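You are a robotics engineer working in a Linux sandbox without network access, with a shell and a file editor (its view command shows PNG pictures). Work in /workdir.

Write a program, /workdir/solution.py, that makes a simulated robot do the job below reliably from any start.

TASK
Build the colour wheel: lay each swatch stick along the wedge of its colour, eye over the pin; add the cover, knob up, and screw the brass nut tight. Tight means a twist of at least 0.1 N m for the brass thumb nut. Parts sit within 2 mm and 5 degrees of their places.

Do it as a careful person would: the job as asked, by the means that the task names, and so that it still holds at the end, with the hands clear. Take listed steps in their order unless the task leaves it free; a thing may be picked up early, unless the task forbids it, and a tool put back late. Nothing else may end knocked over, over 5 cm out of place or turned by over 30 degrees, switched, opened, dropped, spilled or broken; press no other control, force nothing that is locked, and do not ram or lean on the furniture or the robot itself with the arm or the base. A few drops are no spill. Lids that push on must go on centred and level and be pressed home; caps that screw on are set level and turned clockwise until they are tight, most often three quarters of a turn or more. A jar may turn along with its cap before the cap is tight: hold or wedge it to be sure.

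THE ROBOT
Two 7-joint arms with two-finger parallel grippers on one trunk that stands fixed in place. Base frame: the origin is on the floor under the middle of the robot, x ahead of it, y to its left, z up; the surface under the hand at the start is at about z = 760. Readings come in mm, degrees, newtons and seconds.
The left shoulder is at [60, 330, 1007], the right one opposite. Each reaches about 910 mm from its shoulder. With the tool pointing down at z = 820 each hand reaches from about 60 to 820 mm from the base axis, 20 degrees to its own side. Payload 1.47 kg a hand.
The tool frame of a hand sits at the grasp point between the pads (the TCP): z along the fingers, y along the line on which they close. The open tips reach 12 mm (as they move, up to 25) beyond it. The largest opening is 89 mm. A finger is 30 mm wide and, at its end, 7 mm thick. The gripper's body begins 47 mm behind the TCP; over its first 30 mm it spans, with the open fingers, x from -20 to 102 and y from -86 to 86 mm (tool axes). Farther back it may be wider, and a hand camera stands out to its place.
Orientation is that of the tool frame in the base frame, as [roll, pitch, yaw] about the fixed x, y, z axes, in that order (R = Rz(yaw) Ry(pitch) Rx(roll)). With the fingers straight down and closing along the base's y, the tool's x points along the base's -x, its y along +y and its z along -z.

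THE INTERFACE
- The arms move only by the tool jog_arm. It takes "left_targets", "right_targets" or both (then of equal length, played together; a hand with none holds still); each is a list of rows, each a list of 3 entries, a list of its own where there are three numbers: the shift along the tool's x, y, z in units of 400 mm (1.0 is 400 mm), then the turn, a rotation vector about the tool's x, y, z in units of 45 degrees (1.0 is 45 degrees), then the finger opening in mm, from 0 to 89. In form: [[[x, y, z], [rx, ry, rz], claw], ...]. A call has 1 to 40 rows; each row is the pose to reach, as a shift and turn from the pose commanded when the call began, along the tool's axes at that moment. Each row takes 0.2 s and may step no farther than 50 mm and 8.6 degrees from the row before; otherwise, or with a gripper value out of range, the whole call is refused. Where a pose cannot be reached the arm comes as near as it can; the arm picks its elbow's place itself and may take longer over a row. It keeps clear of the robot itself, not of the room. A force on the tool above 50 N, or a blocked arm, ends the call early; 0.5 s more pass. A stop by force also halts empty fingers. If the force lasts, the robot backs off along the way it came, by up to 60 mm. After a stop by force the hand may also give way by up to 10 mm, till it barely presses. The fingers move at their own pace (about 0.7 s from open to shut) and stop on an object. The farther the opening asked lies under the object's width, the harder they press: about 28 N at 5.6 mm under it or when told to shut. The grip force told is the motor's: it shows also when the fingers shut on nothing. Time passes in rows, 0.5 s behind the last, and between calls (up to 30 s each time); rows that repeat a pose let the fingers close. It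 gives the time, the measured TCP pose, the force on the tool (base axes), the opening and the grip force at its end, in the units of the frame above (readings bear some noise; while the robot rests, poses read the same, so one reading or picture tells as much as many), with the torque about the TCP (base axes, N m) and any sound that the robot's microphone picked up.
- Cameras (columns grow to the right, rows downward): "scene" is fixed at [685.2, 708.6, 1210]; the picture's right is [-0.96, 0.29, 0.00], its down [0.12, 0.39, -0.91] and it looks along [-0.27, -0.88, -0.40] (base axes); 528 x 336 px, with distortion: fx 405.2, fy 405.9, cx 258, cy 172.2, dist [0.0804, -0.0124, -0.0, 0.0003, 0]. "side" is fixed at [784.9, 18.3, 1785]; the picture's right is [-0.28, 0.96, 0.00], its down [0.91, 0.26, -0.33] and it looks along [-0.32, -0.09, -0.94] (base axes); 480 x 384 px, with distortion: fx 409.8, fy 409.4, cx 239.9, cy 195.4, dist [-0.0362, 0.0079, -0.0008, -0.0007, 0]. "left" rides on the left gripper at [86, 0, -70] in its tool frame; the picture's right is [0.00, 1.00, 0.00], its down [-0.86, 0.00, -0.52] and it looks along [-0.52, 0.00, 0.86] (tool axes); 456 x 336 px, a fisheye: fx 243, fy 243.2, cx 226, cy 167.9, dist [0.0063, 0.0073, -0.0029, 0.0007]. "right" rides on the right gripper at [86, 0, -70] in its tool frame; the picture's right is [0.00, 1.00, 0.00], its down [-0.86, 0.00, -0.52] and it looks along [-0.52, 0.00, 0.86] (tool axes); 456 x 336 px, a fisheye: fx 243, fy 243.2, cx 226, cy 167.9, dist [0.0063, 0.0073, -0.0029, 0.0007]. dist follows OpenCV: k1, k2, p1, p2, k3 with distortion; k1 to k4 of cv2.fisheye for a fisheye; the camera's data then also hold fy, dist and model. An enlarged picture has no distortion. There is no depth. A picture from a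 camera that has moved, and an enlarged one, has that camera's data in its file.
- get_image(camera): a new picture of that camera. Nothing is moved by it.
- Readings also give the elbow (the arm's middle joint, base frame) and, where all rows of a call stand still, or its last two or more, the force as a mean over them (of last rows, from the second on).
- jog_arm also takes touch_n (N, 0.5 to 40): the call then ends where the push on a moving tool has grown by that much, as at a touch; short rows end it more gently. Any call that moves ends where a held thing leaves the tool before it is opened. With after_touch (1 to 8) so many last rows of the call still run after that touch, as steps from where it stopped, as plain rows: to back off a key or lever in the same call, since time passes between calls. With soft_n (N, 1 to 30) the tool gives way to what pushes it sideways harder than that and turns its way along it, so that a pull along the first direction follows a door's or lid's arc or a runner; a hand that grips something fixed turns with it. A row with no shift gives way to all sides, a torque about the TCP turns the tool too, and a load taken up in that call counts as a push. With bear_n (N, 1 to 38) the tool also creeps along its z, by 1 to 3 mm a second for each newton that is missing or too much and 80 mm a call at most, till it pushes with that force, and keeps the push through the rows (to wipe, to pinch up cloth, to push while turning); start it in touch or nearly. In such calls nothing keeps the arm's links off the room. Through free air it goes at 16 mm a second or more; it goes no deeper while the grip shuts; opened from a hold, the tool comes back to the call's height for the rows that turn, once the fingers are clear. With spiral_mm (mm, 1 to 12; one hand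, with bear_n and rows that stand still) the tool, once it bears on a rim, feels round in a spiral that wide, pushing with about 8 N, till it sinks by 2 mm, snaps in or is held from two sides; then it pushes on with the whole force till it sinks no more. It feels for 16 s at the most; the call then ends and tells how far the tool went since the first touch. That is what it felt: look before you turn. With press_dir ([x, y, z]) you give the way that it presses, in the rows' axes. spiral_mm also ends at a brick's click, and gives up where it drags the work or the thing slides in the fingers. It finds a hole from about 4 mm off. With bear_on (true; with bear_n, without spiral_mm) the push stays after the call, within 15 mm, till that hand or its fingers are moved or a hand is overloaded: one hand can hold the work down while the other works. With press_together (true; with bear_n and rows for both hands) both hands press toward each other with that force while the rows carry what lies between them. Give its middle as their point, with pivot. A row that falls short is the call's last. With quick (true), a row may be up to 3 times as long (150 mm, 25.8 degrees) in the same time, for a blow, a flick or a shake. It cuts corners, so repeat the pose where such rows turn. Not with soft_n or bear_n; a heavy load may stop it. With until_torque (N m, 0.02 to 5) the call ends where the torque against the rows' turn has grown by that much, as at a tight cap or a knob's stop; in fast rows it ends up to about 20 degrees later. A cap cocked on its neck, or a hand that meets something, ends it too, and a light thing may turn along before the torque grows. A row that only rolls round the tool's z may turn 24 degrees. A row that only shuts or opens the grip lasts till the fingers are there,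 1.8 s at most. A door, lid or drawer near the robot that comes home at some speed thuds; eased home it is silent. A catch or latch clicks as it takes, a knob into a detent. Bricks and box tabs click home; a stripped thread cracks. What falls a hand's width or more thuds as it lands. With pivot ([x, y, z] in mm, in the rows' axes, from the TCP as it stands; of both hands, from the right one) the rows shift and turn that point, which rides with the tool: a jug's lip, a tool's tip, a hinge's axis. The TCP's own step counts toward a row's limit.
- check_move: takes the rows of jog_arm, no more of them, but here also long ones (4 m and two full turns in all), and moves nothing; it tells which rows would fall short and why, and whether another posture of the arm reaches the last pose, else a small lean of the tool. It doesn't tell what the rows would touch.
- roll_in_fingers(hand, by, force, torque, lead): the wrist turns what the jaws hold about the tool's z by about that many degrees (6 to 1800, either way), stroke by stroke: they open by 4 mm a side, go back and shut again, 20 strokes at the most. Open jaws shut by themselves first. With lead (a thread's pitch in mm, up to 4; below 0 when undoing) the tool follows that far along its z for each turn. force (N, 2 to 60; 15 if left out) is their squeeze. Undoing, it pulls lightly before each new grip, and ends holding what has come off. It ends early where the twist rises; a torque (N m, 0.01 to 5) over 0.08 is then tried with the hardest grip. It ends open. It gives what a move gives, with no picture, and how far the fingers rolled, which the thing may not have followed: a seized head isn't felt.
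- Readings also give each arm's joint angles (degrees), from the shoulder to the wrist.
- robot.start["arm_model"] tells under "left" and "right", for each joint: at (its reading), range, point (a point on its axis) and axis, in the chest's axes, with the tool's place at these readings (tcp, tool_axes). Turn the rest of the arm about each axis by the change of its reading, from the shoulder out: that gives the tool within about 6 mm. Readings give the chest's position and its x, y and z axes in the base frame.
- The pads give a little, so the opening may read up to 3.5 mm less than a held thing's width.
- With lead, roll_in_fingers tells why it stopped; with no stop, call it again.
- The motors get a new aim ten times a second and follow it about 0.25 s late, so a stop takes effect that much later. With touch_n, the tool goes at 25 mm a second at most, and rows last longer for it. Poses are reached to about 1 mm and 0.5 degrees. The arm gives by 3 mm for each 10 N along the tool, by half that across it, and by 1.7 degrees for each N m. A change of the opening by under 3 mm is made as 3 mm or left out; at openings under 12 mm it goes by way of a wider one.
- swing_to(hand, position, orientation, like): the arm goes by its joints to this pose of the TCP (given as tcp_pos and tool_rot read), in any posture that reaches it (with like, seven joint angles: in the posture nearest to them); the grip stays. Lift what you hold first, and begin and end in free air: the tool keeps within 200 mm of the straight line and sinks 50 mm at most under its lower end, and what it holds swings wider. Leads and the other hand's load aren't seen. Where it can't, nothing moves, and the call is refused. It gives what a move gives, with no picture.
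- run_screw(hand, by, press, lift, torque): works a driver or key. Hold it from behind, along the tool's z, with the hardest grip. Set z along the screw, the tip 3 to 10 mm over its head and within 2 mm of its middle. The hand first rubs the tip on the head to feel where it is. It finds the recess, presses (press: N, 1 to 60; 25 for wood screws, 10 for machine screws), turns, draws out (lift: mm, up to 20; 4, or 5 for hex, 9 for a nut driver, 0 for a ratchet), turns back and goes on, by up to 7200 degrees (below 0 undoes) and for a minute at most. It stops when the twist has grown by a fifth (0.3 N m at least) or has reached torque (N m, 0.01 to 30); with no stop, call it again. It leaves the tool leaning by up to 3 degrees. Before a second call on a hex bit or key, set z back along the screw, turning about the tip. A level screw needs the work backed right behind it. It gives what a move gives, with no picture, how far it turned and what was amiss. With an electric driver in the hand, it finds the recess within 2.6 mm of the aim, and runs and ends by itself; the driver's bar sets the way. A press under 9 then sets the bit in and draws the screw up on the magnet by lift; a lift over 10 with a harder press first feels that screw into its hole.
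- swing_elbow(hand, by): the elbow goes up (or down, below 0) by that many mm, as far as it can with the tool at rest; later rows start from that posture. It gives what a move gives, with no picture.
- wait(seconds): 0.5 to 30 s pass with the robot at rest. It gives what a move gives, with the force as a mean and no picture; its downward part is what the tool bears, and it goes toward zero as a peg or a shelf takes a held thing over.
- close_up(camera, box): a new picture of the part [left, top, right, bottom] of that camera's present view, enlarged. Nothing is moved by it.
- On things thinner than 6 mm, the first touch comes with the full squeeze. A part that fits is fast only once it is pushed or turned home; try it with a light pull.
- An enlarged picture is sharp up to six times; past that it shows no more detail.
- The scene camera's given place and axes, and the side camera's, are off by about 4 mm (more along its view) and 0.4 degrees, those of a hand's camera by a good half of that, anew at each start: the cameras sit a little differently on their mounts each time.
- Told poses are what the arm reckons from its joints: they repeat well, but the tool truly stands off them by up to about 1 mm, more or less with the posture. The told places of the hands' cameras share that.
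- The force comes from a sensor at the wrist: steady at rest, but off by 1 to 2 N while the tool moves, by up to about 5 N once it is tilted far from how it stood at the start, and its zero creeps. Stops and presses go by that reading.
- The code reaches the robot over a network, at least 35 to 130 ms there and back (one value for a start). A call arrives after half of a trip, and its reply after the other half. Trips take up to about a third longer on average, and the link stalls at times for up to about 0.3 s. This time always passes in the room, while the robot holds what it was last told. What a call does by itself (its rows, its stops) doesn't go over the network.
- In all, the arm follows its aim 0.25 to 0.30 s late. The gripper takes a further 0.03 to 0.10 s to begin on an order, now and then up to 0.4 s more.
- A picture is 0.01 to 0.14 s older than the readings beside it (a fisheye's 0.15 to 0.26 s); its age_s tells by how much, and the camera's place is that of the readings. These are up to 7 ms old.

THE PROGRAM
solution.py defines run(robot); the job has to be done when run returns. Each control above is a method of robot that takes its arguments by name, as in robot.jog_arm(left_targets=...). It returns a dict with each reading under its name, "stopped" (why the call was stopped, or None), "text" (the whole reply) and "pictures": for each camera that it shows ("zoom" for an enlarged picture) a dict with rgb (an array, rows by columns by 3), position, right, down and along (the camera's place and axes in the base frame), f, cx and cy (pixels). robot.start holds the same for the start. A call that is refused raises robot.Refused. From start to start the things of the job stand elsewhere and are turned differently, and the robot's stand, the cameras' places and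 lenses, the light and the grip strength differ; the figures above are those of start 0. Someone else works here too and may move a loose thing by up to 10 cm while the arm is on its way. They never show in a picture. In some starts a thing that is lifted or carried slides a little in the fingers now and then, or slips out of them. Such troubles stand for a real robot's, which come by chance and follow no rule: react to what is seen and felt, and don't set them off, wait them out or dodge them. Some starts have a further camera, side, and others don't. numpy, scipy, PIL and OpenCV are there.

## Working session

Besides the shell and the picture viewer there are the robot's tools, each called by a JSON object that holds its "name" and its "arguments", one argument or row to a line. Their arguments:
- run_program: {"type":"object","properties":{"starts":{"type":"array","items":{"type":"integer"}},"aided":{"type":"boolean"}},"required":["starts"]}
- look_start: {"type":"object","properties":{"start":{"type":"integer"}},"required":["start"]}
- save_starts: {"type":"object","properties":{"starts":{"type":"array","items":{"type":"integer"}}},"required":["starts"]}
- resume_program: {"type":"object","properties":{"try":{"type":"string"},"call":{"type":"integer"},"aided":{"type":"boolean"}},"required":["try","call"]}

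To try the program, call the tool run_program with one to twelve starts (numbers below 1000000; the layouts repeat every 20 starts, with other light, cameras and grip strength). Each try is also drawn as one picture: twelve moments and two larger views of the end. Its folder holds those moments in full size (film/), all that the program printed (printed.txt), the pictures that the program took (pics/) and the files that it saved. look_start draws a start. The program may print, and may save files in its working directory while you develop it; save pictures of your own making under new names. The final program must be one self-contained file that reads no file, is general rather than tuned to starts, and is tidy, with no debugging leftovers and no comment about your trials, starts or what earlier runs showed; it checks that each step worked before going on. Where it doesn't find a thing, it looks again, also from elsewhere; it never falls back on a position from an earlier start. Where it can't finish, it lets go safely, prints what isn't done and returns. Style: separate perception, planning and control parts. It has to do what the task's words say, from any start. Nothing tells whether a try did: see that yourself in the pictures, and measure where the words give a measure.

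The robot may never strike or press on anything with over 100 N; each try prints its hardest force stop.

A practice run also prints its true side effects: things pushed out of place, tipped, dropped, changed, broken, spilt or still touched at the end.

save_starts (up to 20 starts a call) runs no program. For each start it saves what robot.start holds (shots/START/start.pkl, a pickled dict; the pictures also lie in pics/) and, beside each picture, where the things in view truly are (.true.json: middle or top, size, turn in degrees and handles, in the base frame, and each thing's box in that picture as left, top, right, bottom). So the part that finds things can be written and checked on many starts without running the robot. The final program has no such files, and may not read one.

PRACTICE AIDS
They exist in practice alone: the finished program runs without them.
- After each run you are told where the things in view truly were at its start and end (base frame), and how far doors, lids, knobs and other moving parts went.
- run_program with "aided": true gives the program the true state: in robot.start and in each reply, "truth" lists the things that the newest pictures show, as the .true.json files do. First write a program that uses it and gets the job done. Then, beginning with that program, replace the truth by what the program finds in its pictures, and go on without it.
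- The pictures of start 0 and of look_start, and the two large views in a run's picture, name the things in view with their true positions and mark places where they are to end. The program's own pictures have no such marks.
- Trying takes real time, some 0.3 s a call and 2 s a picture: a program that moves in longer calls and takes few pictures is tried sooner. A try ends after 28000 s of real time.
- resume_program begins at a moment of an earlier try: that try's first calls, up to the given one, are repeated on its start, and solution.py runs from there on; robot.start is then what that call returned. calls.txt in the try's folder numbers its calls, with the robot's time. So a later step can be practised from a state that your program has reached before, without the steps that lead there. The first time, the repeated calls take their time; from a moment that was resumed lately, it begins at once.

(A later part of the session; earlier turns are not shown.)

```bash
cd /workdir; ls; ls src dev; wc -l src/*.py; cat src/a_geometry.py src/b_models.py
```

```text
dev
final.py
mont.py
old
pics
runs
shots
solution.py
src
start0
summ.py
tmp
dev:
base.py
build.sh
camlib.py
ctl.py
e1.py
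lib.py
p1.py
p2.py
p3.py
p4.py
p5.py
p6.py
p7.py
p8.py
p9.py
sheet.py
shim.py
showlog.py
sum.sh
t1.py
t10.py
t11.py
t12.py
t13.py
t14.py
t15.py
t2.py
t3.py
t4.py
t5.py
t6.py
t7.py
t8.py
t9.py
tile.py
trace.py

src:
a_geometry.py
b_models.py
c_perception.py
d_planning.py
e_control.py
f_job.py
   90 src/a_geometry.py
  234 src/b_models.py
  453 src/c_perception.py
  346 src/d_planning.py
  107 src/e_control.py
  456 src/f_job.py
 1686 total
"""Builds the colour wheel: twelve swatch sticks, the hub cover and the brass thumb nut.

Lengths are in mm and angles in degrees; poses are 4 x 4 matrices in the base frame.
"""
import itertools
from dataclasses import dataclass, field

import cv2
import numpy as np
from scipy import ndimage
from scipy.optimize import linear_sum_assignment
from scipy.spatial.transform import Rotation


# ======================================================================================
# Geometry
# ======================================================================================

def make_pose(position=(0, 0, 0), rotation=None):
    pose = np.eye(4)
    pose[:3, 3] = position
    if rotation is not None:
        pose[:3, :3] = rotation
    return pose


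def shift(x=0.0, y=0.0, z=0.0):
    return make_pose((x, y, z))


def turn(axis, angle):
    return make_pose(rotation=Rotation.from_euler(axis, angle, degrees=True).as_matrix())


def twist(vector):
    """Pose from a shift and a rotation vector."""
    return make_pose(vector[:3], Rotation.from_rotvec(vector[3:], degrees=True).as_matrix())


def untwist(pose):
    return np.r_[pose[:3, 3], Rotation.from_matrix(pose[:3, :3]).as_rotvec(degrees=True)]


def inverse(pose):
    return make_pose(-pose[:3, :3].T @ pose[:3, 3], pose[:3, :3].T)


def apply(pose, points):
    return np.asarray(points, float) @ pose[:3, :3].T + pose[:3, 3]


def gap(a, b):
    """Distance and angle between two poses."""
    step = untwist(inverse(a) @ b)
    return np.linalg.norm(step[:3]), np.linalg.norm(step[3:])


def heading(vector):
    return np.degrees(np.arctan2(vector[1], vector[0]))


def direction(angle):
    angle = np.radians(angle)
    return np.stack([np.cos(angle), np.sin(angle), np.zeros_like(angle)], axis=-1)


def wrap(angle):
    return (angle + 180.0) % 360.0 - 180.0


def tilt_of(pose):
    return np.degrees(np.arccos(np.clip(pose[2, 2], -1, 1)))


def flat_pose(position, yaw):
    return make_pose(position) @ turn("z", yaw)


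def levelled(pose):
    return flat_pose(pose[:3, 3], heading(pose[:3, 0]))


def turned_about(pose, point, rotation):
    """The pose after a rotation, given in its own axes, about a point in its own frame."""
    return pose @ shift(*point) @ rotation @ shift(*-np.asarray(point, float))


def tool_pose(position, yaw, lean=0.0):
    """Tool pointing down with its camera toward yaw; lean swings the fingertips toward yaw."""
    return flat_pose(position, yaw) @ turn("y", -lean) @ turn("x", 180)


# ======================================================================================
# Models of the hand and the parts
# ======================================================================================

TABLE_Z, BOARD_Z, RAIL_Z = 760.0, 768.0, 776.0
SHOULDERS = {"left": np.array([60.0, 330.0, 1007.0]), "right": np.array([60.0, -330.0, 1007.0])}
CAMERA_MOUNT = shift(86, 0, -70) @ turn("y", -31.25) @ turn("z", 90)

# Wedge colours, clockwise as seen from above.
COLOURS = {
    "red": (190, 12, 15), "orange": (226, 112, 12), "yellow": (231, 203, 25),
    "green": (22, 137, 33), "teal": (8, 148, 160), "blue": (18, 67, 181),
    "purple": (100, 30, 156), "pink": (232, 138, 179), "white": (231, 237, 234),
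    "grey": (128, 133, 137), "black": (15, 13, 11), "brown": (103, 58, 12),
}
IVORY = np.array([230.0, 228.0, 205.0])
WEDGE_ANGLE = {name: -30.0 * index for index, name in enumerate(COLOURS)}

# The wheel's frame lies on top of its plate, x along the red wedge.
PLATE_HEIGHT = 20.0
WHEEL_RADIUS = 67.5
PIN_CIRCLE = 24.0
POST_HEIGHT = 33.0
HEADS_RADIUS = 96.0

# A stick's frame lies in the middle of its eye, x toward its head.
STICK_THICKNESS = 4.0
SHAFT_SIDE = [(5.5, 3.55), (20.0, 4.42), (44.5, 4.42)]
HEAD_SIDE = [(48.0, 6.4), (51.5, 7.2), (59.5, 7.35), (65.3, 6.55), (70.0, 4.25), (72.0, 1.0)]

# The frames of the cover and the nut lie in the middle of their undersides.
COVER_RADIUS, COVER_DISC, COVER_HEIGHT, KNOB_RADIUS = 32.0, 7.0, 19.0, 14.0
NUT_RADIUS, NUT_HEIGHT = 13.0, 13.0
NUT_SEAT = STICK_THICKNESS + COVER_HEIGHT
NUT_FLIP = shift(z=NUT_HEIGHT) @ turn("x", 180)


def fingertip_reach(opening):
    """How far the fingertips lie beyond the TCP."""
    return np.interp(opening, [0, 15, 26, 40, 60, 89], [24.5, 25.3, 25.3, 24.3, 21.2, 12.4])


def seat_of(wheel, colour):
    """Pose of a stick that lies in its place."""
    return wheel @ turn("z", WEDGE_ANGLE[colour]) @ shift(PIN_CIRCLE, 0, STICK_THICKNESS / 2)


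@dataclass
class Edges:
    """Points on a part's visible edges, in its own frame.

    An edge runs along its tangent. Its step is the direction in which the colour changes
    from its right side to its left side, as seen; it is zero where that is not known.
    """
    points: np.ndarray
    tangents: np.ndarray
    steps: np.ndarray

    @staticmethod
    def join(pieces):
        return Edges(*(np.vstack([getattr(piece, name) for piece in pieces])
                       for name in ("points", "tangents", "steps")))

    def only(self, keep):
        return Edges(self.points[keep], self.tangents[keep], self.steps[keep])

    def placed(self, pose):
        return Edges(apply(pose, self.points), self.tangents @ pose[:3, :3].T, self.steps)


def unit(vectors):
    vectors = np.asarray(vectors, float)
    return vectors / np.maximum(np.linalg.norm(vectors, axis=-1, keepdims=True), 1e-9)


def line_edge(corners, spacing, step=(0, 0, 0)):
    corners = np.asarray(corners, float)
    points, tangents = [], []
    for start, end in zip(corners, corners[1:]):
        count = max(1, int(round(np.linalg.norm(end - start) / spacing)))
        points += [start + (end - start) * (k + 0.5) / count for k in range(count)]
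        tangents += [unit(end - start)] * count
    return Edges(np.array(points), np.array(tangents), np.tile(unit(step), (len(points), 1)))


def arc_edge(radius, height, count, step=(0, 0, 0), span=(0, 360)):
    """An anticlockwise arc; seen from above, its left side is the inside."""
    angles = span[0] + (span[1] - span[0]) * (np.arange(count) + 0.5) / count
    return Edges(radius * direction(angles) + [0, 0, height], direction(angles + 90),
                 np.tile(unit(step), (count, 1)))


def hidden_by_cylinder(points, eye, radius, low, high):
    """Which points an upright cylinder round the origin hides from the eye."""
    hidden = np.zeros(len(points), bool)
    for height in np.linspace(low, high, 7):
        share = (height - points[:, 2]) / (eye[2] - points[:, 2])
        crossing = points + share[:, None] * (eye - points)
        hidden |= (share > 1e-6) & (np.hypot(crossing[:, 0], crossing[:, 1]) < radius)
    return hidden


def cylinder_outline(eye, radius, low, high, count, step=(0, 0, 0)):
    """Silhouette of an upright cylinder: far top rim, near bottom rim and both flanks."""
    top, bottom = arc_edge(radius, high, count, step), arc_edge(radius, low, count, step)
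    near = top.points[:, :2] @ eye[:2] > radius ** 2
    pieces = [top.only(~near), bottom.only(near)]
    distance = np.hypot(eye[0], eye[1])
    if (distance - radius) * (high - low) > 2.5 * (eye[2] - high):
        spread = np.degrees(np.arccos(radius / distance))
        for sign in (1, -1):
            foot = radius * direction(heading(eye) + sign * spread)
            ends = [foot + [0, 0, low], foot + [0, 0, high]][::sign]
            pieces.append(line_edge(ends, 2.0, step))
    return Edges.join(pieces)


def finger_edges(opening):
    """Silhouette of both fingers in the tool frame."""
    tip, inner, darker = fingertip_reach(opening), opening / 2, -np.ones(3)
    outline = [[(15.0, inner + 7.5, tip - 14.0), (15.0, inner + 7.5, tip - 2.0)],
               [(15.0, inner + 6.4, tip - 0.6), (15.0, inner + 3.0, tip - 0.6)],
               [(11.0, inner, tip - 1.2), (-10.0, inner, tip - 1.2)],
               [(-14.0, inner, tip - 6.0), (-14.0, inner, tip - 32.0)]]
    return Edges.join([line_edge(np.array(ends) * [1, sign, 1], spacing, sign * darker)
                       for sign in (1, -1) for ends, spacing in zip(outline, (0.7, 0.25, 1, 1))])


def build_wheel_edges():
    pieces = []
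    for name, colour in COLOURS.items():
        step = np.array(colour) - IVORY
        if np.linalg.norm(step) < 60:
            continue
        sides = [[radius * direction(angle) for radius in radii]
                 for angle, radii in ((-13.97, (33.0, 64.0)), (13.97, (64.0, 33.0)))]
        wedge = [line_edge(side, 3.0, step) for side in sides]
        for span in ((-13, -8), (8, 13)):
            wedge += [arc_edge(66.2, 0, 2, step, span), arc_edge(30.0, 0, 1, -step, np.add(span, np.sign(span)))]
        pieces.append(Edges.join(wedge).placed(turn("z", WEDGE_ANGLE[name])))
    return Edges.join(pieces)


WHEEL_EDGES = build_wheel_edges()


def wheel_edges(eye):
    return WHEEL_EDGES


def build_stick_outline():
    pieces = [arc_edge(5.38, 0, 20, span=(50, 310))]
    for side in (SHAFT_SIDE, HEAD_SIDE):
        corners = np.c_[np.array(side), np.zeros(len(side))]
        pieces += [line_edge(corners[::-1], 2.0), line_edge(corners * [1, -1, 1], 2.0)]
    return Edges.join(pieces)


STICK_OUTLINE = build_stick_outline()
STICK_FACE = Edges.join([arc_edge(3.05, 2.0, 14, (-1, -1, -1)),
                         line_edge([(45.7, -4, 2), (45.7, 4, 2)], 1.3)])


def stick_edges(eye):
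    outward = np.cross(STICK_OUTLINE.tangents, [0, 0, 1])
    near = np.sum(outward * (eye - STICK_OUTLINE.points), axis=1) > 0
    points = STICK_OUTLINE.points + np.where(near, -1.6, 1.6)[:, None] * [0, 0, 1]
    return Edges.join([Edges(points, STICK_OUTLINE.tangents, STICK_OUTLINE.steps), STICK_FACE])


def covered_stick_edges(eye):
    edges = stick_edges(eye)
    return edges.only(edges.points[:, 0] > 16)


def cover_edges(eye):
    rim = cylinder_outline(eye, COVER_RADIUS, 0.6, COVER_DISC - 0.6, 72)
    rim = rim.only(~hidden_by_cylinder(rim.points, eye, KNOB_RADIUS + 0.5, COVER_DISC, COVER_HEIGHT))
    return Edges.join([rim, arc_edge(3.3, COVER_HEIGHT, 24, (-1, -1, -1))])


def nut_edges(eye):
    """The nut is alike on both faces; seen edge on, it shows neither."""
    if eye[2] < NUT_HEIGHT / 2:
        return nut_edges(apply(NUT_FLIP, eye)).placed(NUT_FLIP)
    body = cylinder_outline(eye, NUT_RADIUS - 0.3, 1.0, NUT_HEIGHT - 1.0, 36)
    face = arc_edge(12.0, NUT_HEIGHT, 36)
    if shows_face(eye, NUT_HEIGHT, 15):
        return Edges.join([body, face, arc_edge(3.8, NUT_HEIGHT, 24, (-1, -1, -1))])
    rims = Edges.join([face, arc_edge(12.0, 0, 36)])
    return Edges.join([body.only(body.tangents[:, 2] != 0), rims.only(rims.points[:, :2] @ eye[:2] > 0)])


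def shows_face(eye, height, angle):
    """Whether the eye stands more than this angle above a level face round the z axis."""
    return eye[2] - height > np.tan(np.radians(angle)) * np.hypot(eye[0], eye[1])


def patch(xs, ys, height):
    return np.array([(x, y, height) for x in xs for y in ys], float)


def disc(radius, height):
    rings = np.linspace(radius, 1, int(radius / 4) + 2)
    return np.vstack([arc_edge(ring, height, int(2 * ring) + 2).points for ring in rings])


# Points on the tops of things, in their own frames, which the fingers have to keep clear of.
STICK_TOP = np.vstack([patch(range(-5, 48, 3), (-4.5, 0, 4.5), 2), patch(range(48, 73, 3), (-7, 0, 7), 2)])
RAILS_TOP = patch((12, 15, 18, 44.5, 47.5, 50.5), range(-21, 22, 3), -2)
COVER_TOP = np.vstack([disc(COVER_RADIUS, COVER_DISC), disc(KNOB_RADIUS, COVER_HEIGHT)])
PIN_AND_GUIDES = np.vstack([patch((-1.5, 1.5), (-1.5, 1.5), 6), patch((31, 34.5, 38), (-8, -6, 6, 8), 2.5)])
WHEEL_TOP = np.vstack([disc(WHEEL_RADIUS, 0), disc(3, POST_HEIGHT)]
                      + [apply(seat_of(np.eye(4), colour), PIN_AND_GUIDES) for colour in COLOURS])


@dataclass(frozen=True)
class Kind:
    """What the program knows about a kind of loose part."""
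    name: str
    edges: object
    middle: tuple
    underside: float
    radius: float
    width: float
    least_width: float
    opening: float


STICK = Kind("stick", stick_edges, (33, 0, 0), underside=-2, radius=39, width=15.0, least_width=7, opening=28)
COVER = Kind("cover", cover_edges, (0, 0, 9.5), underside=0, radius=33, width=27.5, least_width=24, opening=44)
NUT = Kind("nut", nut_edges, (0, 0, 6.5), underside=0, radius=15, width=25.5, least_width=22, opening=38)
```

```bash
cd /workdir; cat src/c_perception.py
```

```text
# ======================================================================================
# Perception
# ======================================================================================

class View:
    """An undistorted picture of a hand camera, placed by the tool's pose and the mount."""

    def __init__(self, picture, tool, mount, opening):
        self.image = picture["rgb"].astype(np.float32)
        self.focal = picture["f"]
        self.centre = np.array([picture["cx"], picture["cy"]])
        self.tool, self.opening = tool, opening
        self.pose = tool @ mount

    @property
    def eye(self):
        return self.pose[:3, 3]

    def project(self, points):
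        local = apply(inverse(self.pose), points)
        return self.centre + self.focal * local[..., :2] / np.maximum(local[..., 2:], 1e-3)

    def rays(self, pixels):
        flat = (np.asarray(pixels, float) - self.centre) / self.focal
        return np.concatenate([flat, np.ones_like(flat[..., :1])], axis=-1) @ self.pose[:3, :3].T

    def on_level(self, pixels, height):
        rays = self.rays(pixels)
        return self.eye + rays * (height - self.eye[2]) / rays[..., 2:]

    def scale(self, points):
        """Pixels per mm at these points."""
        return self.focal / np.maximum((points - self.eye) @ self.pose[:3, 2], 1.0)

    def is_close(self, point):
        """Whether a thing at this point shows large enough to tell its height from its size."""
        return self.scale(point) > 1.4

    def sample(self, pixels):
        grid = np.asarray(pixels, np.float32)
        flat = grid.reshape(len(grid), -1, 2)
        values = cv2.remap(self.image, flat, None, cv2.INTER_LINEAR, borderMode=cv2.BORDER_REPLICATE)
        return values.reshape(*grid.shape[:-1], 3)

    def frames(self, points):
        pixels = self.project(points)
        size = np.array(self.image.shape[1::-1])
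        return np.all((pixels > 3) & (pixels < size - 4), axis=-1)

    def shows(self, points):
        """Which points lie in the picture and are not hidden by the hand."""
        local = apply(inverse(self.tool), points)
        toward = apply(inverse(self.tool), self.eye) - local
        toward[np.abs(toward) < 1e-9] = 1e-9
        tip, inner = fingertip_reach(self.opening), self.opening / 2
        boxes = [((-40, -90, -90), (25, 90, -45))]
        for sign in (1, -1):
            boxes += [((-16, sign * (inner + 0.3), -60), (16, sign * (inner + 8.5), tip + 1)),
                      ((-16, sign * (inner + 4), -60), (16, sign * (inner + 24), tip - 17))]
        clear = self.frames(points)
        for corner, opposite in boxes:
            first, second = (corner - local) / toward, (opposite - local) / toward
            enter = np.maximum(np.minimum(first, second).max(axis=-1), 0)
            clear &= enter >= np.minimum(np.maximum(first, second).min(axis=-1), 1)
        return clear


@dataclass
class Fit:
    pose: np.ndarray
    support: float
    error: float
    count: int


def match_edges(view, edges, reach):
    """Looks across each edge for the colour step that belongs to it.

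    Gives the plane through the camera in which each found edge lies, and its strength.
    """
    pixels = view.project(edges.points)
    along = unit(view.project(edges.points + 0.1 * edges.tangents) - pixels)
    across = np.c_[along[:, 1], -along[:, 0]]
    scale = np.median(view.scale(edges.points))
    span = max(reach * scale, 1.5)
    pitch = max(0.5, span / 24)
    offsets = pitch * np.arange(-np.ceil(span / pitch) - 6, np.ceil(span / pitch) + 7)
    sideways = np.linspace(-1, 1, 5) * max(1.0, 0.5 * scale)
    grid = (pixels[:, None, None] + offsets[None, :, None, None] * across[:, None, None]
            + sideways[None, None, :, None] * along[:, None, None])
    profile = view.sample(grid).mean(axis=2)
    slope = ndimage.gaussian_filter1d(profile, 1.8, axis=1, order=1) / 0.5
    known = np.any(edges.steps != 0, axis=1)[:, None]
    response = np.where(known, np.einsum("nsc,nc->ns", slope, edges.steps), np.linalg.norm(slope, axis=2))
    peak = (response >= np.roll(response, 1, 1)) & (response > np.roll(response, -1, 1))
    merit = np.sqrt(np.clip(response, 0, 40)) * np.exp(-0.7 * (offsets / span) ** 2)
    merit = np.where(peak & (np.abs(offsets) <= span), merit, 0)
    rows, best = np.arange(len(pixels)), np.clip(merit.argmax(axis=1), 1, len(offsets) - 2)
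    before, top, after = (response[rows, best + k] for k in (-1, 0, 1))
    fraction = np.clip(0.5 * (before - after) / np.minimum(before - 2 * top + after, -1e-6), -1, 1)
    found = pixels + (offsets[best] + pitch * fraction)[:, None] * across
    planes = unit(np.cross(view.rays(found), view.rays(found + along)))
    return planes, np.where(merit[rows, best] > 0, top, 0)


def fit_part(model, views, guess, freedom, reaches=(4, 2, 1, 0.6), masked=True):
    """Refines a part's pose on its edges; freedom is how far each of the six axes may be off."""
    pose, stiffness = guess.copy(), np.diag(1.0 / np.square(freedom))
    for reach in reaches:
        points, planes, eyes, strengths, grains = [], [], [], [], []
        for view in views:
            edges = model(apply(inverse(pose), view.eye))
            world = apply(pose, edges.points)
            edges = edges.only(view.shows(world) if masked else view.frames(world))
            if len(edges.points) < 8:
                continue
            found, strength = match_edges(view, edges.placed(pose), reach)
            points.append(edges.points)
            planes.append(found)
            strengths.append(strength)
            eyes.append(found @ view.eye)
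            grains.append(np.maximum(0.25, 0.8 / view.scale(apply(pose, edges.points))))
        if not points:
            return Fit(guess, 0.0, np.inf, 0)
        points, planes = np.vstack(points), np.vstack(planes)
        eyes, strengths, grains = map(np.concatenate, (eyes, strengths, grains))
        trust = np.clip((strengths - 1.5) / 5.0, 0, 1)
        for width in np.geomspace(reach, reach / 5, 5):
            misses = np.sum(planes * apply(pose, points), axis=1) - eyes
            normals = planes @ pose[:3, :3]
            slopes = np.c_[normals, np.radians(np.cross(points, normals))]
            weights = trust / (1 + (misses / np.maximum(width, grains)) ** 2) ** 2 / (2 * grains) ** 2
            normal = slopes.T @ (weights[:, None] * slopes) + stiffness
            pull = slopes.T @ (weights * misses) + stiffness @ untwist(inverse(guess) @ pose)
            pose = pose @ twist(-np.linalg.solve(normal, pull))
    misses = np.sum(planes * apply(pose, points), axis=1) - eyes
    hits = trust * np.exp(-0.5 * (misses / grains) ** 2)
    return Fit(pose, hits.mean(), np.sqrt(np.sum(hits * misses ** 2) / max(hits.sum(), 1e-6)), len(hits))


def best_fit(model, views, guesses, freedom, reaches=(4, 2, 1, 0.6), masked=True):
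    """The best supported fit; of many guesses, only those that begin well are followed up."""
    if len(guesses) > 9:
        trials = [fit_part(model, views, guess, freedom, reaches[:2], masked) for guess in guesses]
        guesses = [trial.pose for trial in sorted(trials, key=lambda trial: -trial.support)[:4]]
        reaches = reaches[1:]
    fits = [fit_part(model, views, guess, freedom, reaches, masked) for guess in guesses]
    return max(fits, key=lambda fit: fit.support)


def calibrate_mount(picture, opening):
    """Where the camera truly sits on the hand, from a picture of the fingers."""
    view, edges = View(picture, np.eye(4), CAMERA_MOUNT, opening), finger_edges(opening)
    guesses = [shift(*(CAMERA_MOUNT[:3, :3] @ (across, down, 0)))
               for across in (-3, 0, 3) for down in (-3, 0, 3)]
    fit = best_fit(lambda eye: edges, [view], guesses, [3, 3, 3, 0.01, 0.01, 0.01],
                   reaches=(3, 2, 1, 0.6), masked=False)
    return inverse(fit.pose) @ CAMERA_MOUNT, fit.support


class Plan:
    """A view redrawn as seen from straight above at one level; rows run along x, columns along y."""

    def __init__(self, view, height, grain=1.0):
        width, rows = view.image.shape[1::-1]
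        corners = view.on_level([(0, 0), (width, 0), (0, rows), (width, rows)], height)[:, :2]
        low = np.maximum(corners.min(axis=0), view.eye[:2] - 420)
        high = np.minimum(corners.max(axis=0), view.eye[:2] + 420)
        xs, ys = (np.arange(a, max(b, a + 100), grain) for a, b in zip(low, high))
        self.points = np.stack(np.broadcast_arrays(xs[:, None], ys[None], height), axis=-1)
        self.grain, self.height = grain, height
        self.image = view.sample(view.project(self.points))
        coarse = view.shows(self.points[::4, ::4]).astype(np.uint8)
        self.seen = cv2.erode(np.kron(coarse, np.ones((4, 4), np.uint8))[:len(xs), :len(ys)], np.ones((7, 7)))
        along_x, along_y = (ndimage.gaussian_filter(self.image, (1, 1, 0), order=order)
                            for order in ((1, 0, 0), (0, 1, 0)))
        xx, yy, xy = (np.sum(a * b, axis=2) for a, b in ((along_x,) * 2, (along_y,) * 2, (along_x, along_y)))
        self.grain_field = np.dstack([xx - yy, 2 * xy]) * (self.seen / (xx + yy + 16))[..., None]

    def likeness(self, edges):
        """How well the picture's edges run like the given ones, for each place of their origin."""
        half = int(np.abs(edges.points[:, :2]).max() / self.grain) + 3
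        kernel = np.zeros((2 * half + 1, 2 * half + 1, 2), np.float32)
        cells = np.round(edges.points[:, :2] / self.grain).astype(int) + half
        twice = 2 * np.arctan2(edges.tangents[:, 0], -edges.tangents[:, 1])
        np.add.at(kernel, (cells[:, 0], cells[:, 1]), np.c_[np.cos(twice), np.sin(twice)] / len(cells))
        padded = cv2.copyMakeBorder(self.grain_field.astype(np.float32), *[half] * 4, cv2.BORDER_CONSTANT)
        return cv2.matchTemplate(padded, kernel, cv2.TM_CCORR)

    def search(self, edges, yaws, count, spacing, least):
        """The best places and turns for a flat outline."""
        best, best_yaw = np.full(self.seen.shape, -1.0), np.zeros(self.seen.shape)
        for yaw in yaws:
            score = self.likeness(edges.placed(turn("z", yaw)))
            best_yaw[score > best] = yaw
            best = np.maximum(best, score)
        return [(best[cell], flat_pose(self.points[cell], best_yaw[cell]))
                for cell in self.peaks(best, count, spacing, least)]

    def peaks(self, score, count, spacing, least):
        top = (score == ndimage.maximum_filter(score, int(2 * spacing / self.grain) + 1)) & (score > least)
        return sorted(zip(*np.nonzero(top)), key=lambda cell: -score[cell])[:count]


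def head_colour(view, stick):
    """Colour of the dullest part of a stick's head, with its shaft taken for ivory; None if hidden."""
    head = apply(stick, [(u, v, 2) for u in np.arange(49.0, 68.0, 2.0) for v in (-3, 0, 3)])
    shaft = apply(stick, [(u, v, 2) for u in np.arange(20.0, 43.0, 2.0) for v in (-1, 1)])
    head, shaft = head[view.shows(head)], shaft[view.shows(shaft)]
    if len(head) < 15 or len(shaft) < 8:
        return None
    colours = view.sample(view.project(head))
    dullest = colours[np.argsort(colours.sum(axis=1))[:len(colours) // 2]]
    return np.median(dullest, axis=0) * IVORY / np.median(view.sample(view.project(shaft)), axis=0)


def fit_wheel(view, guess):
    """The wheel's pose near a guess, its turn read from the colours; None if it is not there."""
    rough = fit_part(wheel_edges, [view], guess, (6, 6, 1, 0.01, 0.01, 5), reaches=(8, 5, 3))
    spots = [radius * direction(side) for radius in (40, 46, 52) for side in (-10.5, 10.5)]
    seen = {}
    for index, angle in enumerate(WEDGE_ANGLE.values()):
        points = apply(rough.pose @ turn("z", angle), spots)
        points = points[view.shows(points)]
        if len(points) >= 2:
            seen[index] = np.median(view.sample(view.project(points)), axis=0)
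    if len(seen) < 3:
        return None
    palette, found = np.array(list(COLOURS.values()), float), np.array(list(seen.values()))
    likeness = [np.sum(unit((found - found.mean(axis=0)).ravel()) * unit((known - known.mean(axis=0)).ravel()))
                for known in (palette[(np.array(list(seen)) + steps) % 12] for steps in range(12))]
    turned = rough.pose @ turn("z", 30 * np.argmax(likeness))
    freedom = (3, 3, 3, 0.5, 0.5, 2) if view.is_close(guess[:3, 3]) else (3, 3, 0.01, 0.01, 0.01, 2)
    fit = fit_part(wheel_edges, [view], turned, freedom, reaches=(2, 1, 0.6, 0.6))
    sure = max(likeness) > (0.3 if np.argmax(likeness) == 0 else 0.6)
    return fit if sure and fit.support > 0.45 and fit.count > 50 else None


def find_wheel(view):
    places = Plan(view, TABLE_Z + PLATE_HEIGHT).search(WHEEL_EDGES, range(0, 30, 3), 2, 30, 0.3)
    fits = [fit for fit in (fit_wheel(view, pose) for _, pose in places) if fit]
    return max(fits, key=lambda fit: fit.support * fit.count, default=None)


def sight_line(view, point):
    """The step along the view's line of sight through a point that rises by 1 mm."""
    return (point - view.eye) / (point[2] - view.eye[2])


def fit_stick(views, guess, fallen=False):
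    """A loose stick's pose near a guess from the first view; None if it is not there.

    A fallen stick may lie at any height and tipped toward either end.
    """
    middle = apply(guess, STICK.middle)
    sight, close = sight_line(views[0], middle), views[0].is_close(middle)
    if not close:
        guesses = [shift(*(rise * sight)) @ guess for rise in (0, -13)]
        fit = best_fit(stick_edges, views, guesses, (5, 5, 0.01, 0.01, 0.01, 5), reaches=(3, 2, 1))
    elif fallen:
        guesses = [shift(*((height - middle[2]) * sight)) @ turned_about(levelled_stick(guess), STICK.middle, pitch)
                   for height in (762, 770, 778, 786, 794) for pitch in (turn("y", tip) for tip in (0, -14, 14, -28, 28))]
        fit = best_fit(stick_edges, views, guesses, (5, 5, 5, 3, 7, 5), reaches=(4, 2.5, 1.5, 1, 0.6, 0.6))
    else:
        guesses = [guess @ shift(along) for along in (0, -3, 3)]
        fit = best_fit(stick_edges, views, guesses, (5, 5, 4, 0.5, 2, 5), reaches=(4, 2, 1, 0.6, 0.6))
    found = fit.support > (0.55 if close else 0.67) and fit.count > 70 * len(views)
    return fit if found and is_ivory(views[0], fit.pose) else None


def levelled_stick(stick):
    return flat_pose(apply(stick, STICK.middle), heading(stick[:3, 0])) @ shift(*-np.array(STICK.middle))


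def is_ivory(view, stick):
    shaft = apply(stick, [(u, 0, 2) for u in np.arange(10.0, 42.0, 2.0)])
    red, green, blue = np.median(view.sample(view.project(shaft)), axis=0)
    return 0.66 * red < blue < 1.05 * red and 0.8 * red < green < 1.15 * red


def find_sticks(view, known=()):
    """The sticks in a view, but for the known ones."""
    close = view.is_close(view.on_level(view.centre, RAIL_Z))
    outline = stick_edges(np.array([33.0, 0, 1e4])).placed(shift(-33))
    found = []
    for _, pose in Plan(view, RAIL_Z + 2).search(outline, range(0, 360, 4), 30, 6, 0.5 if close else 0.58):
        for guess in (pose @ shift(-33), pose @ turn("z", 180) @ shift(-33))[:1 + close]:
            taken = [*known, *(fit.pose for fit in found if fit.support > 0.75)]
            if not any(same_stick(guess, other) for other in taken):
                fit = fit_stick([view], guess, fallen=True)
                if fit and not any(same_stick(fit.pose, other) for other in taken):
                    found.append(fit)
    return found


def same_stick(first, second):
    first, second = levelled_stick(first), levelled_stick(second)
    along, across, _ = apply(inverse(second) @ first, STICK.middle) - STICK.middle
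    return abs(along) < 45 and abs(across) < 9 and abs(first[:3, 0] @ second[:3, 0]) > 0.96


def name_sticks(shades, names):
    """Gives each stick one of the colour names, from the head colours seen of it.

    Glare only adds white light, so each stick is judged by its dullest sighting. Gives, for
    each name used, the stick's index and how much worse the next best naming of it would be.
    """
    glares = np.linspace(0, 1, 21) ** 2
    palette = (np.array([COLOURS[name] for name in names]) / 255) ** 2.2
    looks = 255 * (palette[:, None] + glares[None, :, None]) ** (1 / 2.2)
    dullest = np.array([min(seen, key=np.sum) for seen in shades])
    misfit = np.linalg.norm(dullest[:, None, None] - looks[None], axis=3) + 70 * np.sqrt(glares)
    cost = misfit.min(axis=2)
    pairs = linear_sum_assignment(cost)
    named = {}
    for stick, name in zip(*pairs):
        barred = cost.copy()
        barred[stick, name] = 1e3
        named[names[name]] = stick, barred[linear_sum_assignment(barred)].sum() - cost[pairs].sum()
    return named


def is_at_seat(stick, seat):
    """Whether a stick's pose is flat along its wedge, with the eye round the pin."""
    marks = np.array([(0, 0, 0), (40, 0, 0)])
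    eye, neck = apply(inverse(seat) @ stick, marks) - marks
    return np.hypot(*eye[:2]) < 1.5 and abs(neck[1]) < 1.5 and max(eye[2], neck[2]) < 3.5


def is_seated(view, wheel, colour, covered=False):
    seat = seat_of(wheel, colour)
    guesses = [seat, seat @ shift(3), seat @ shift(-3)]
    if covered:
        fit = best_fit(covered_stick_edges, [view], guesses, (2, 2, 0.1, 0.1, 0.1, 1), reaches=(1.5, 1, 0.6, 0.6))
    else:
        guesses += [seat @ shift(z=7) @ turn("y", 9), seat @ shift(z=6)]
        fit = best_fit(stick_edges, [view], guesses, (2, 2, 2, 0.5, 2, 3), reaches=(1.5, 1, 0.6, 0.6))
    return fit.support > 0.45 and is_at_seat(fit.pose, seat)


NUT_ON_RIM = Edges.join([line_edge([(x, -11, 0), (x, 11, 0)], 1.0) for x in (-6.3, 6.3)]
                        + [line_edge([(-4, y, 0), (4, y, 0)], 2.0) for y in range(-8, 9, 2)])


def round_candidates(view, kind):
    """Places in a view that may be the middle of the cover or the nut, each with a score."""
    if kind is COVER:
        places = []
        for height in (BOARD_Z + COVER_DISC, BOARD_Z + 26):
            plan = Plan(view, height)
            score = plan.likeness(Edges.join([arc_edge(radius, 0, 72) for radius in (31.7, 30.7)]))
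            places += [(score[cell], plan.points[cell] + [0, 0, 2.5]) for cell in plan.peaks(score, 3, 10, 0.4)]
        return places
    plan = Plan(view, BOARD_Z + NUT_HEIGHT - 2)
    level = np.log(plan.image + 8)
    hole = ndimage.gaussian_filter(level[..., 0], 2)
    face = ndimage.gaussian_filter(level[..., 0], 6)
    yellow = ndimage.gaussian_filter(level[..., 1] - level[..., 2], 6) > 0.2
    flat = plan.likeness(Edges.join([arc_edge(12, 0, 36), arc_edge(3.6, 0, 24)])) + np.clip(face - hole, -0.5, 0.4)
    on_rim = np.max([plan.likeness(NUT_ON_RIM.placed(turn("z", yaw))) for yaw in range(0, 180, 10)], axis=0)
    score = np.maximum(flat, on_rim) * yellow
    return [(score[cell], plan.points[cell] - [0, 0, 6.5]) for cell in plan.peaks(score, 4, 10, 0.45)]


def fit_round(views, kind, middle):
    """Pose of the cover or the nut near a place in the first view, however it is tipped; None if not there."""
    tips = (14, 32) if kind is COVER else (27, 58, 90)
    postures = [np.eye(4)] + [turn("z", way) @ turn("y", tip) for tip in tips for way in range(0, 360, 30)]
    sight = sight_line(views[0], middle)
    guesses = [shift(*(middle + rise * sight)) @ posture @ shift(*-np.array(kind.middle))
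               for rise in (0, -7, 10) for posture in postures]
    fit = best_fit(kind.edges, views, guesses, (6, 6, 5, 12, 12, 0.01), reaches=(5, 3, 2, 1, 0.6, 0.6))
    if tilt_of(fit.pose) > 90:
        fit.pose = fit.pose @ NUT_FLIP
    return fit if fit.support > 0.55 and looks_like(views[0], kind, fit.pose) else None


def looks_like(view, kind, pose):
    """Whether the thing at this pose has the dark bore of its kind, or the nut's brass rim."""
    def colours(edges):
        return view.sample(view.project(apply(pose, edges.points)))

    top, eye = 2 * kind.middle[2], apply(inverse(pose), view.eye)
    if shows_face(eye, top, 35):
        bore, face = (np.median(colours(arc_edge(radius, top, 16)), axis=0) for radius in (2.0, 8.0))
        return bore.sum() < 0.8 * face.sum() and (face[2] < 0.85 * face[0] if kind is NUT else face[2] > 0.6 * face[0])
    rim = colours(arc_edge(NUT_RADIUS, NUT_HEIGHT / 2, 40, span=heading(eye) + np.array([-45, 45])))
    return kind is NUT and np.median(rim[:, 2] / (rim[:, 0] + 1)) < 0.7 and rim[:, 1].std() > 0.08 * rim[:, 1].mean()


def height_on_post(view, wheel, kind):
    """How far above the plate the cover or the nut sits level on the post; None if it does not."""
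    heights = (4, 7, 10) if kind is COVER else (23, 26, 29, 32)
    guesses = [wheel @ shift(z=height) for height in heights]
    fit = best_fit(kind.edges, [view], guesses, (1, 1, 3, 3, 3, 0.01), reaches=(2, 1, 0.6, 0.6))
    place = inverse(wheel) @ fit.pose
    if fit.support < 0.45 or np.hypot(*place[:2, 3]) > 2 or tilt_of(place) > 8:
        return None
    if kind is NUT:
        face, cover = (np.median(view.sample(view.project(apply(pose, edges.points))), axis=0) for pose, edges in
                       ((fit.pose, arc_edge(8, NUT_HEIGHT, 24)), (wheel, arc_edge(27, 11, 24))))
        if face[2] / face[0] > 0.88 * cover[2] / cover[0]:
            return None
    return place[2, 3]


def fit_held(view, kind, held):
    """Pose of the part in the fingers, which may have slid or swung since it lay at held."""
    tip = fingertip_reach(view.opening) - 4
    guesses = [view.tool @ shift(along, 0, tip + down) @ turn("y", swing) @ shift(z=-tip) @ held
               for along, down in ((0, 0), (3, 0), (-3, 0), (6, 0), (-6, 0), (0, 3))
               for swing in (0, -7, 7, -15, 15, -25)]
    fits = [fit_part(kind.edges, [view], guess, (3, 2, 3, 2, 6, 3 if kind is STICK else 0.01),
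                     reaches=(2, 1, 0.6, 0.6)) for guess in guesses]
    fit = max(fits, key=lambda fit: fit.support - 0.004 * sum(gap(fit.pose, guesses[0])))
    return fit if fit.support > 0.45 and fit.count > 25 else None


class TableMap:
    """Where the table top is bare, from wide views."""
    ORIGIN, GRAIN, SHAPE = np.array([340.0, -800.0]), 2.0, (330, 720)

    def __init__(self, views):
        self.cells = self.ORIGIN + self.GRAIN * np.dstack(np.indices(self.SHAPE))
        self.bare = np.zeros(self.SHAPE, bool)
        for view in views:
            bare = np.ones(self.SHAPE, bool)
            colours = view.image.reshape(-1, 3)
            warm = (colours[:, 2] < 0.6 * colours[:, 0]) & (colours[:, 0] > 60)
            if not warm.any():
                continue
            wood = np.median(unit(colours[warm] + 4), axis=0)
            for height in (TABLE_Z, BOARD_Z):
                points = np.dstack([self.cells, np.full(self.SHAPE, height)])
                tints = unit(cv2.blur(view.sample(view.project(points)), (2, 2)) + 4)
                bare &= view.shows(points) & (np.linalg.norm(tints - wood, axis=2) < 0.11)
            self.bare |= bare
        self.bare = ndimage.median_filter(self.bare, 3)

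    def room(self, vacated=()):
        """A function that tells how far points are from anything, once the given discs are empty."""
        bare = self.bare.copy()
        for centre, radius in vacated:
            bare |= np.linalg.norm(self.cells - centre[:2], axis=2) < radius
        distance = ndimage.distance_transform_edt(bare) * self.GRAIN

        def room_at(points):
            cells = np.round((np.asarray(points)[..., :2] - self.ORIGIN) / self.GRAIN).astype(int)
            cells = np.clip(cells, 0, np.array(self.SHAPE) - 1)
            return distance[cells[..., 0], cells[..., 1]]
        return room_at
```

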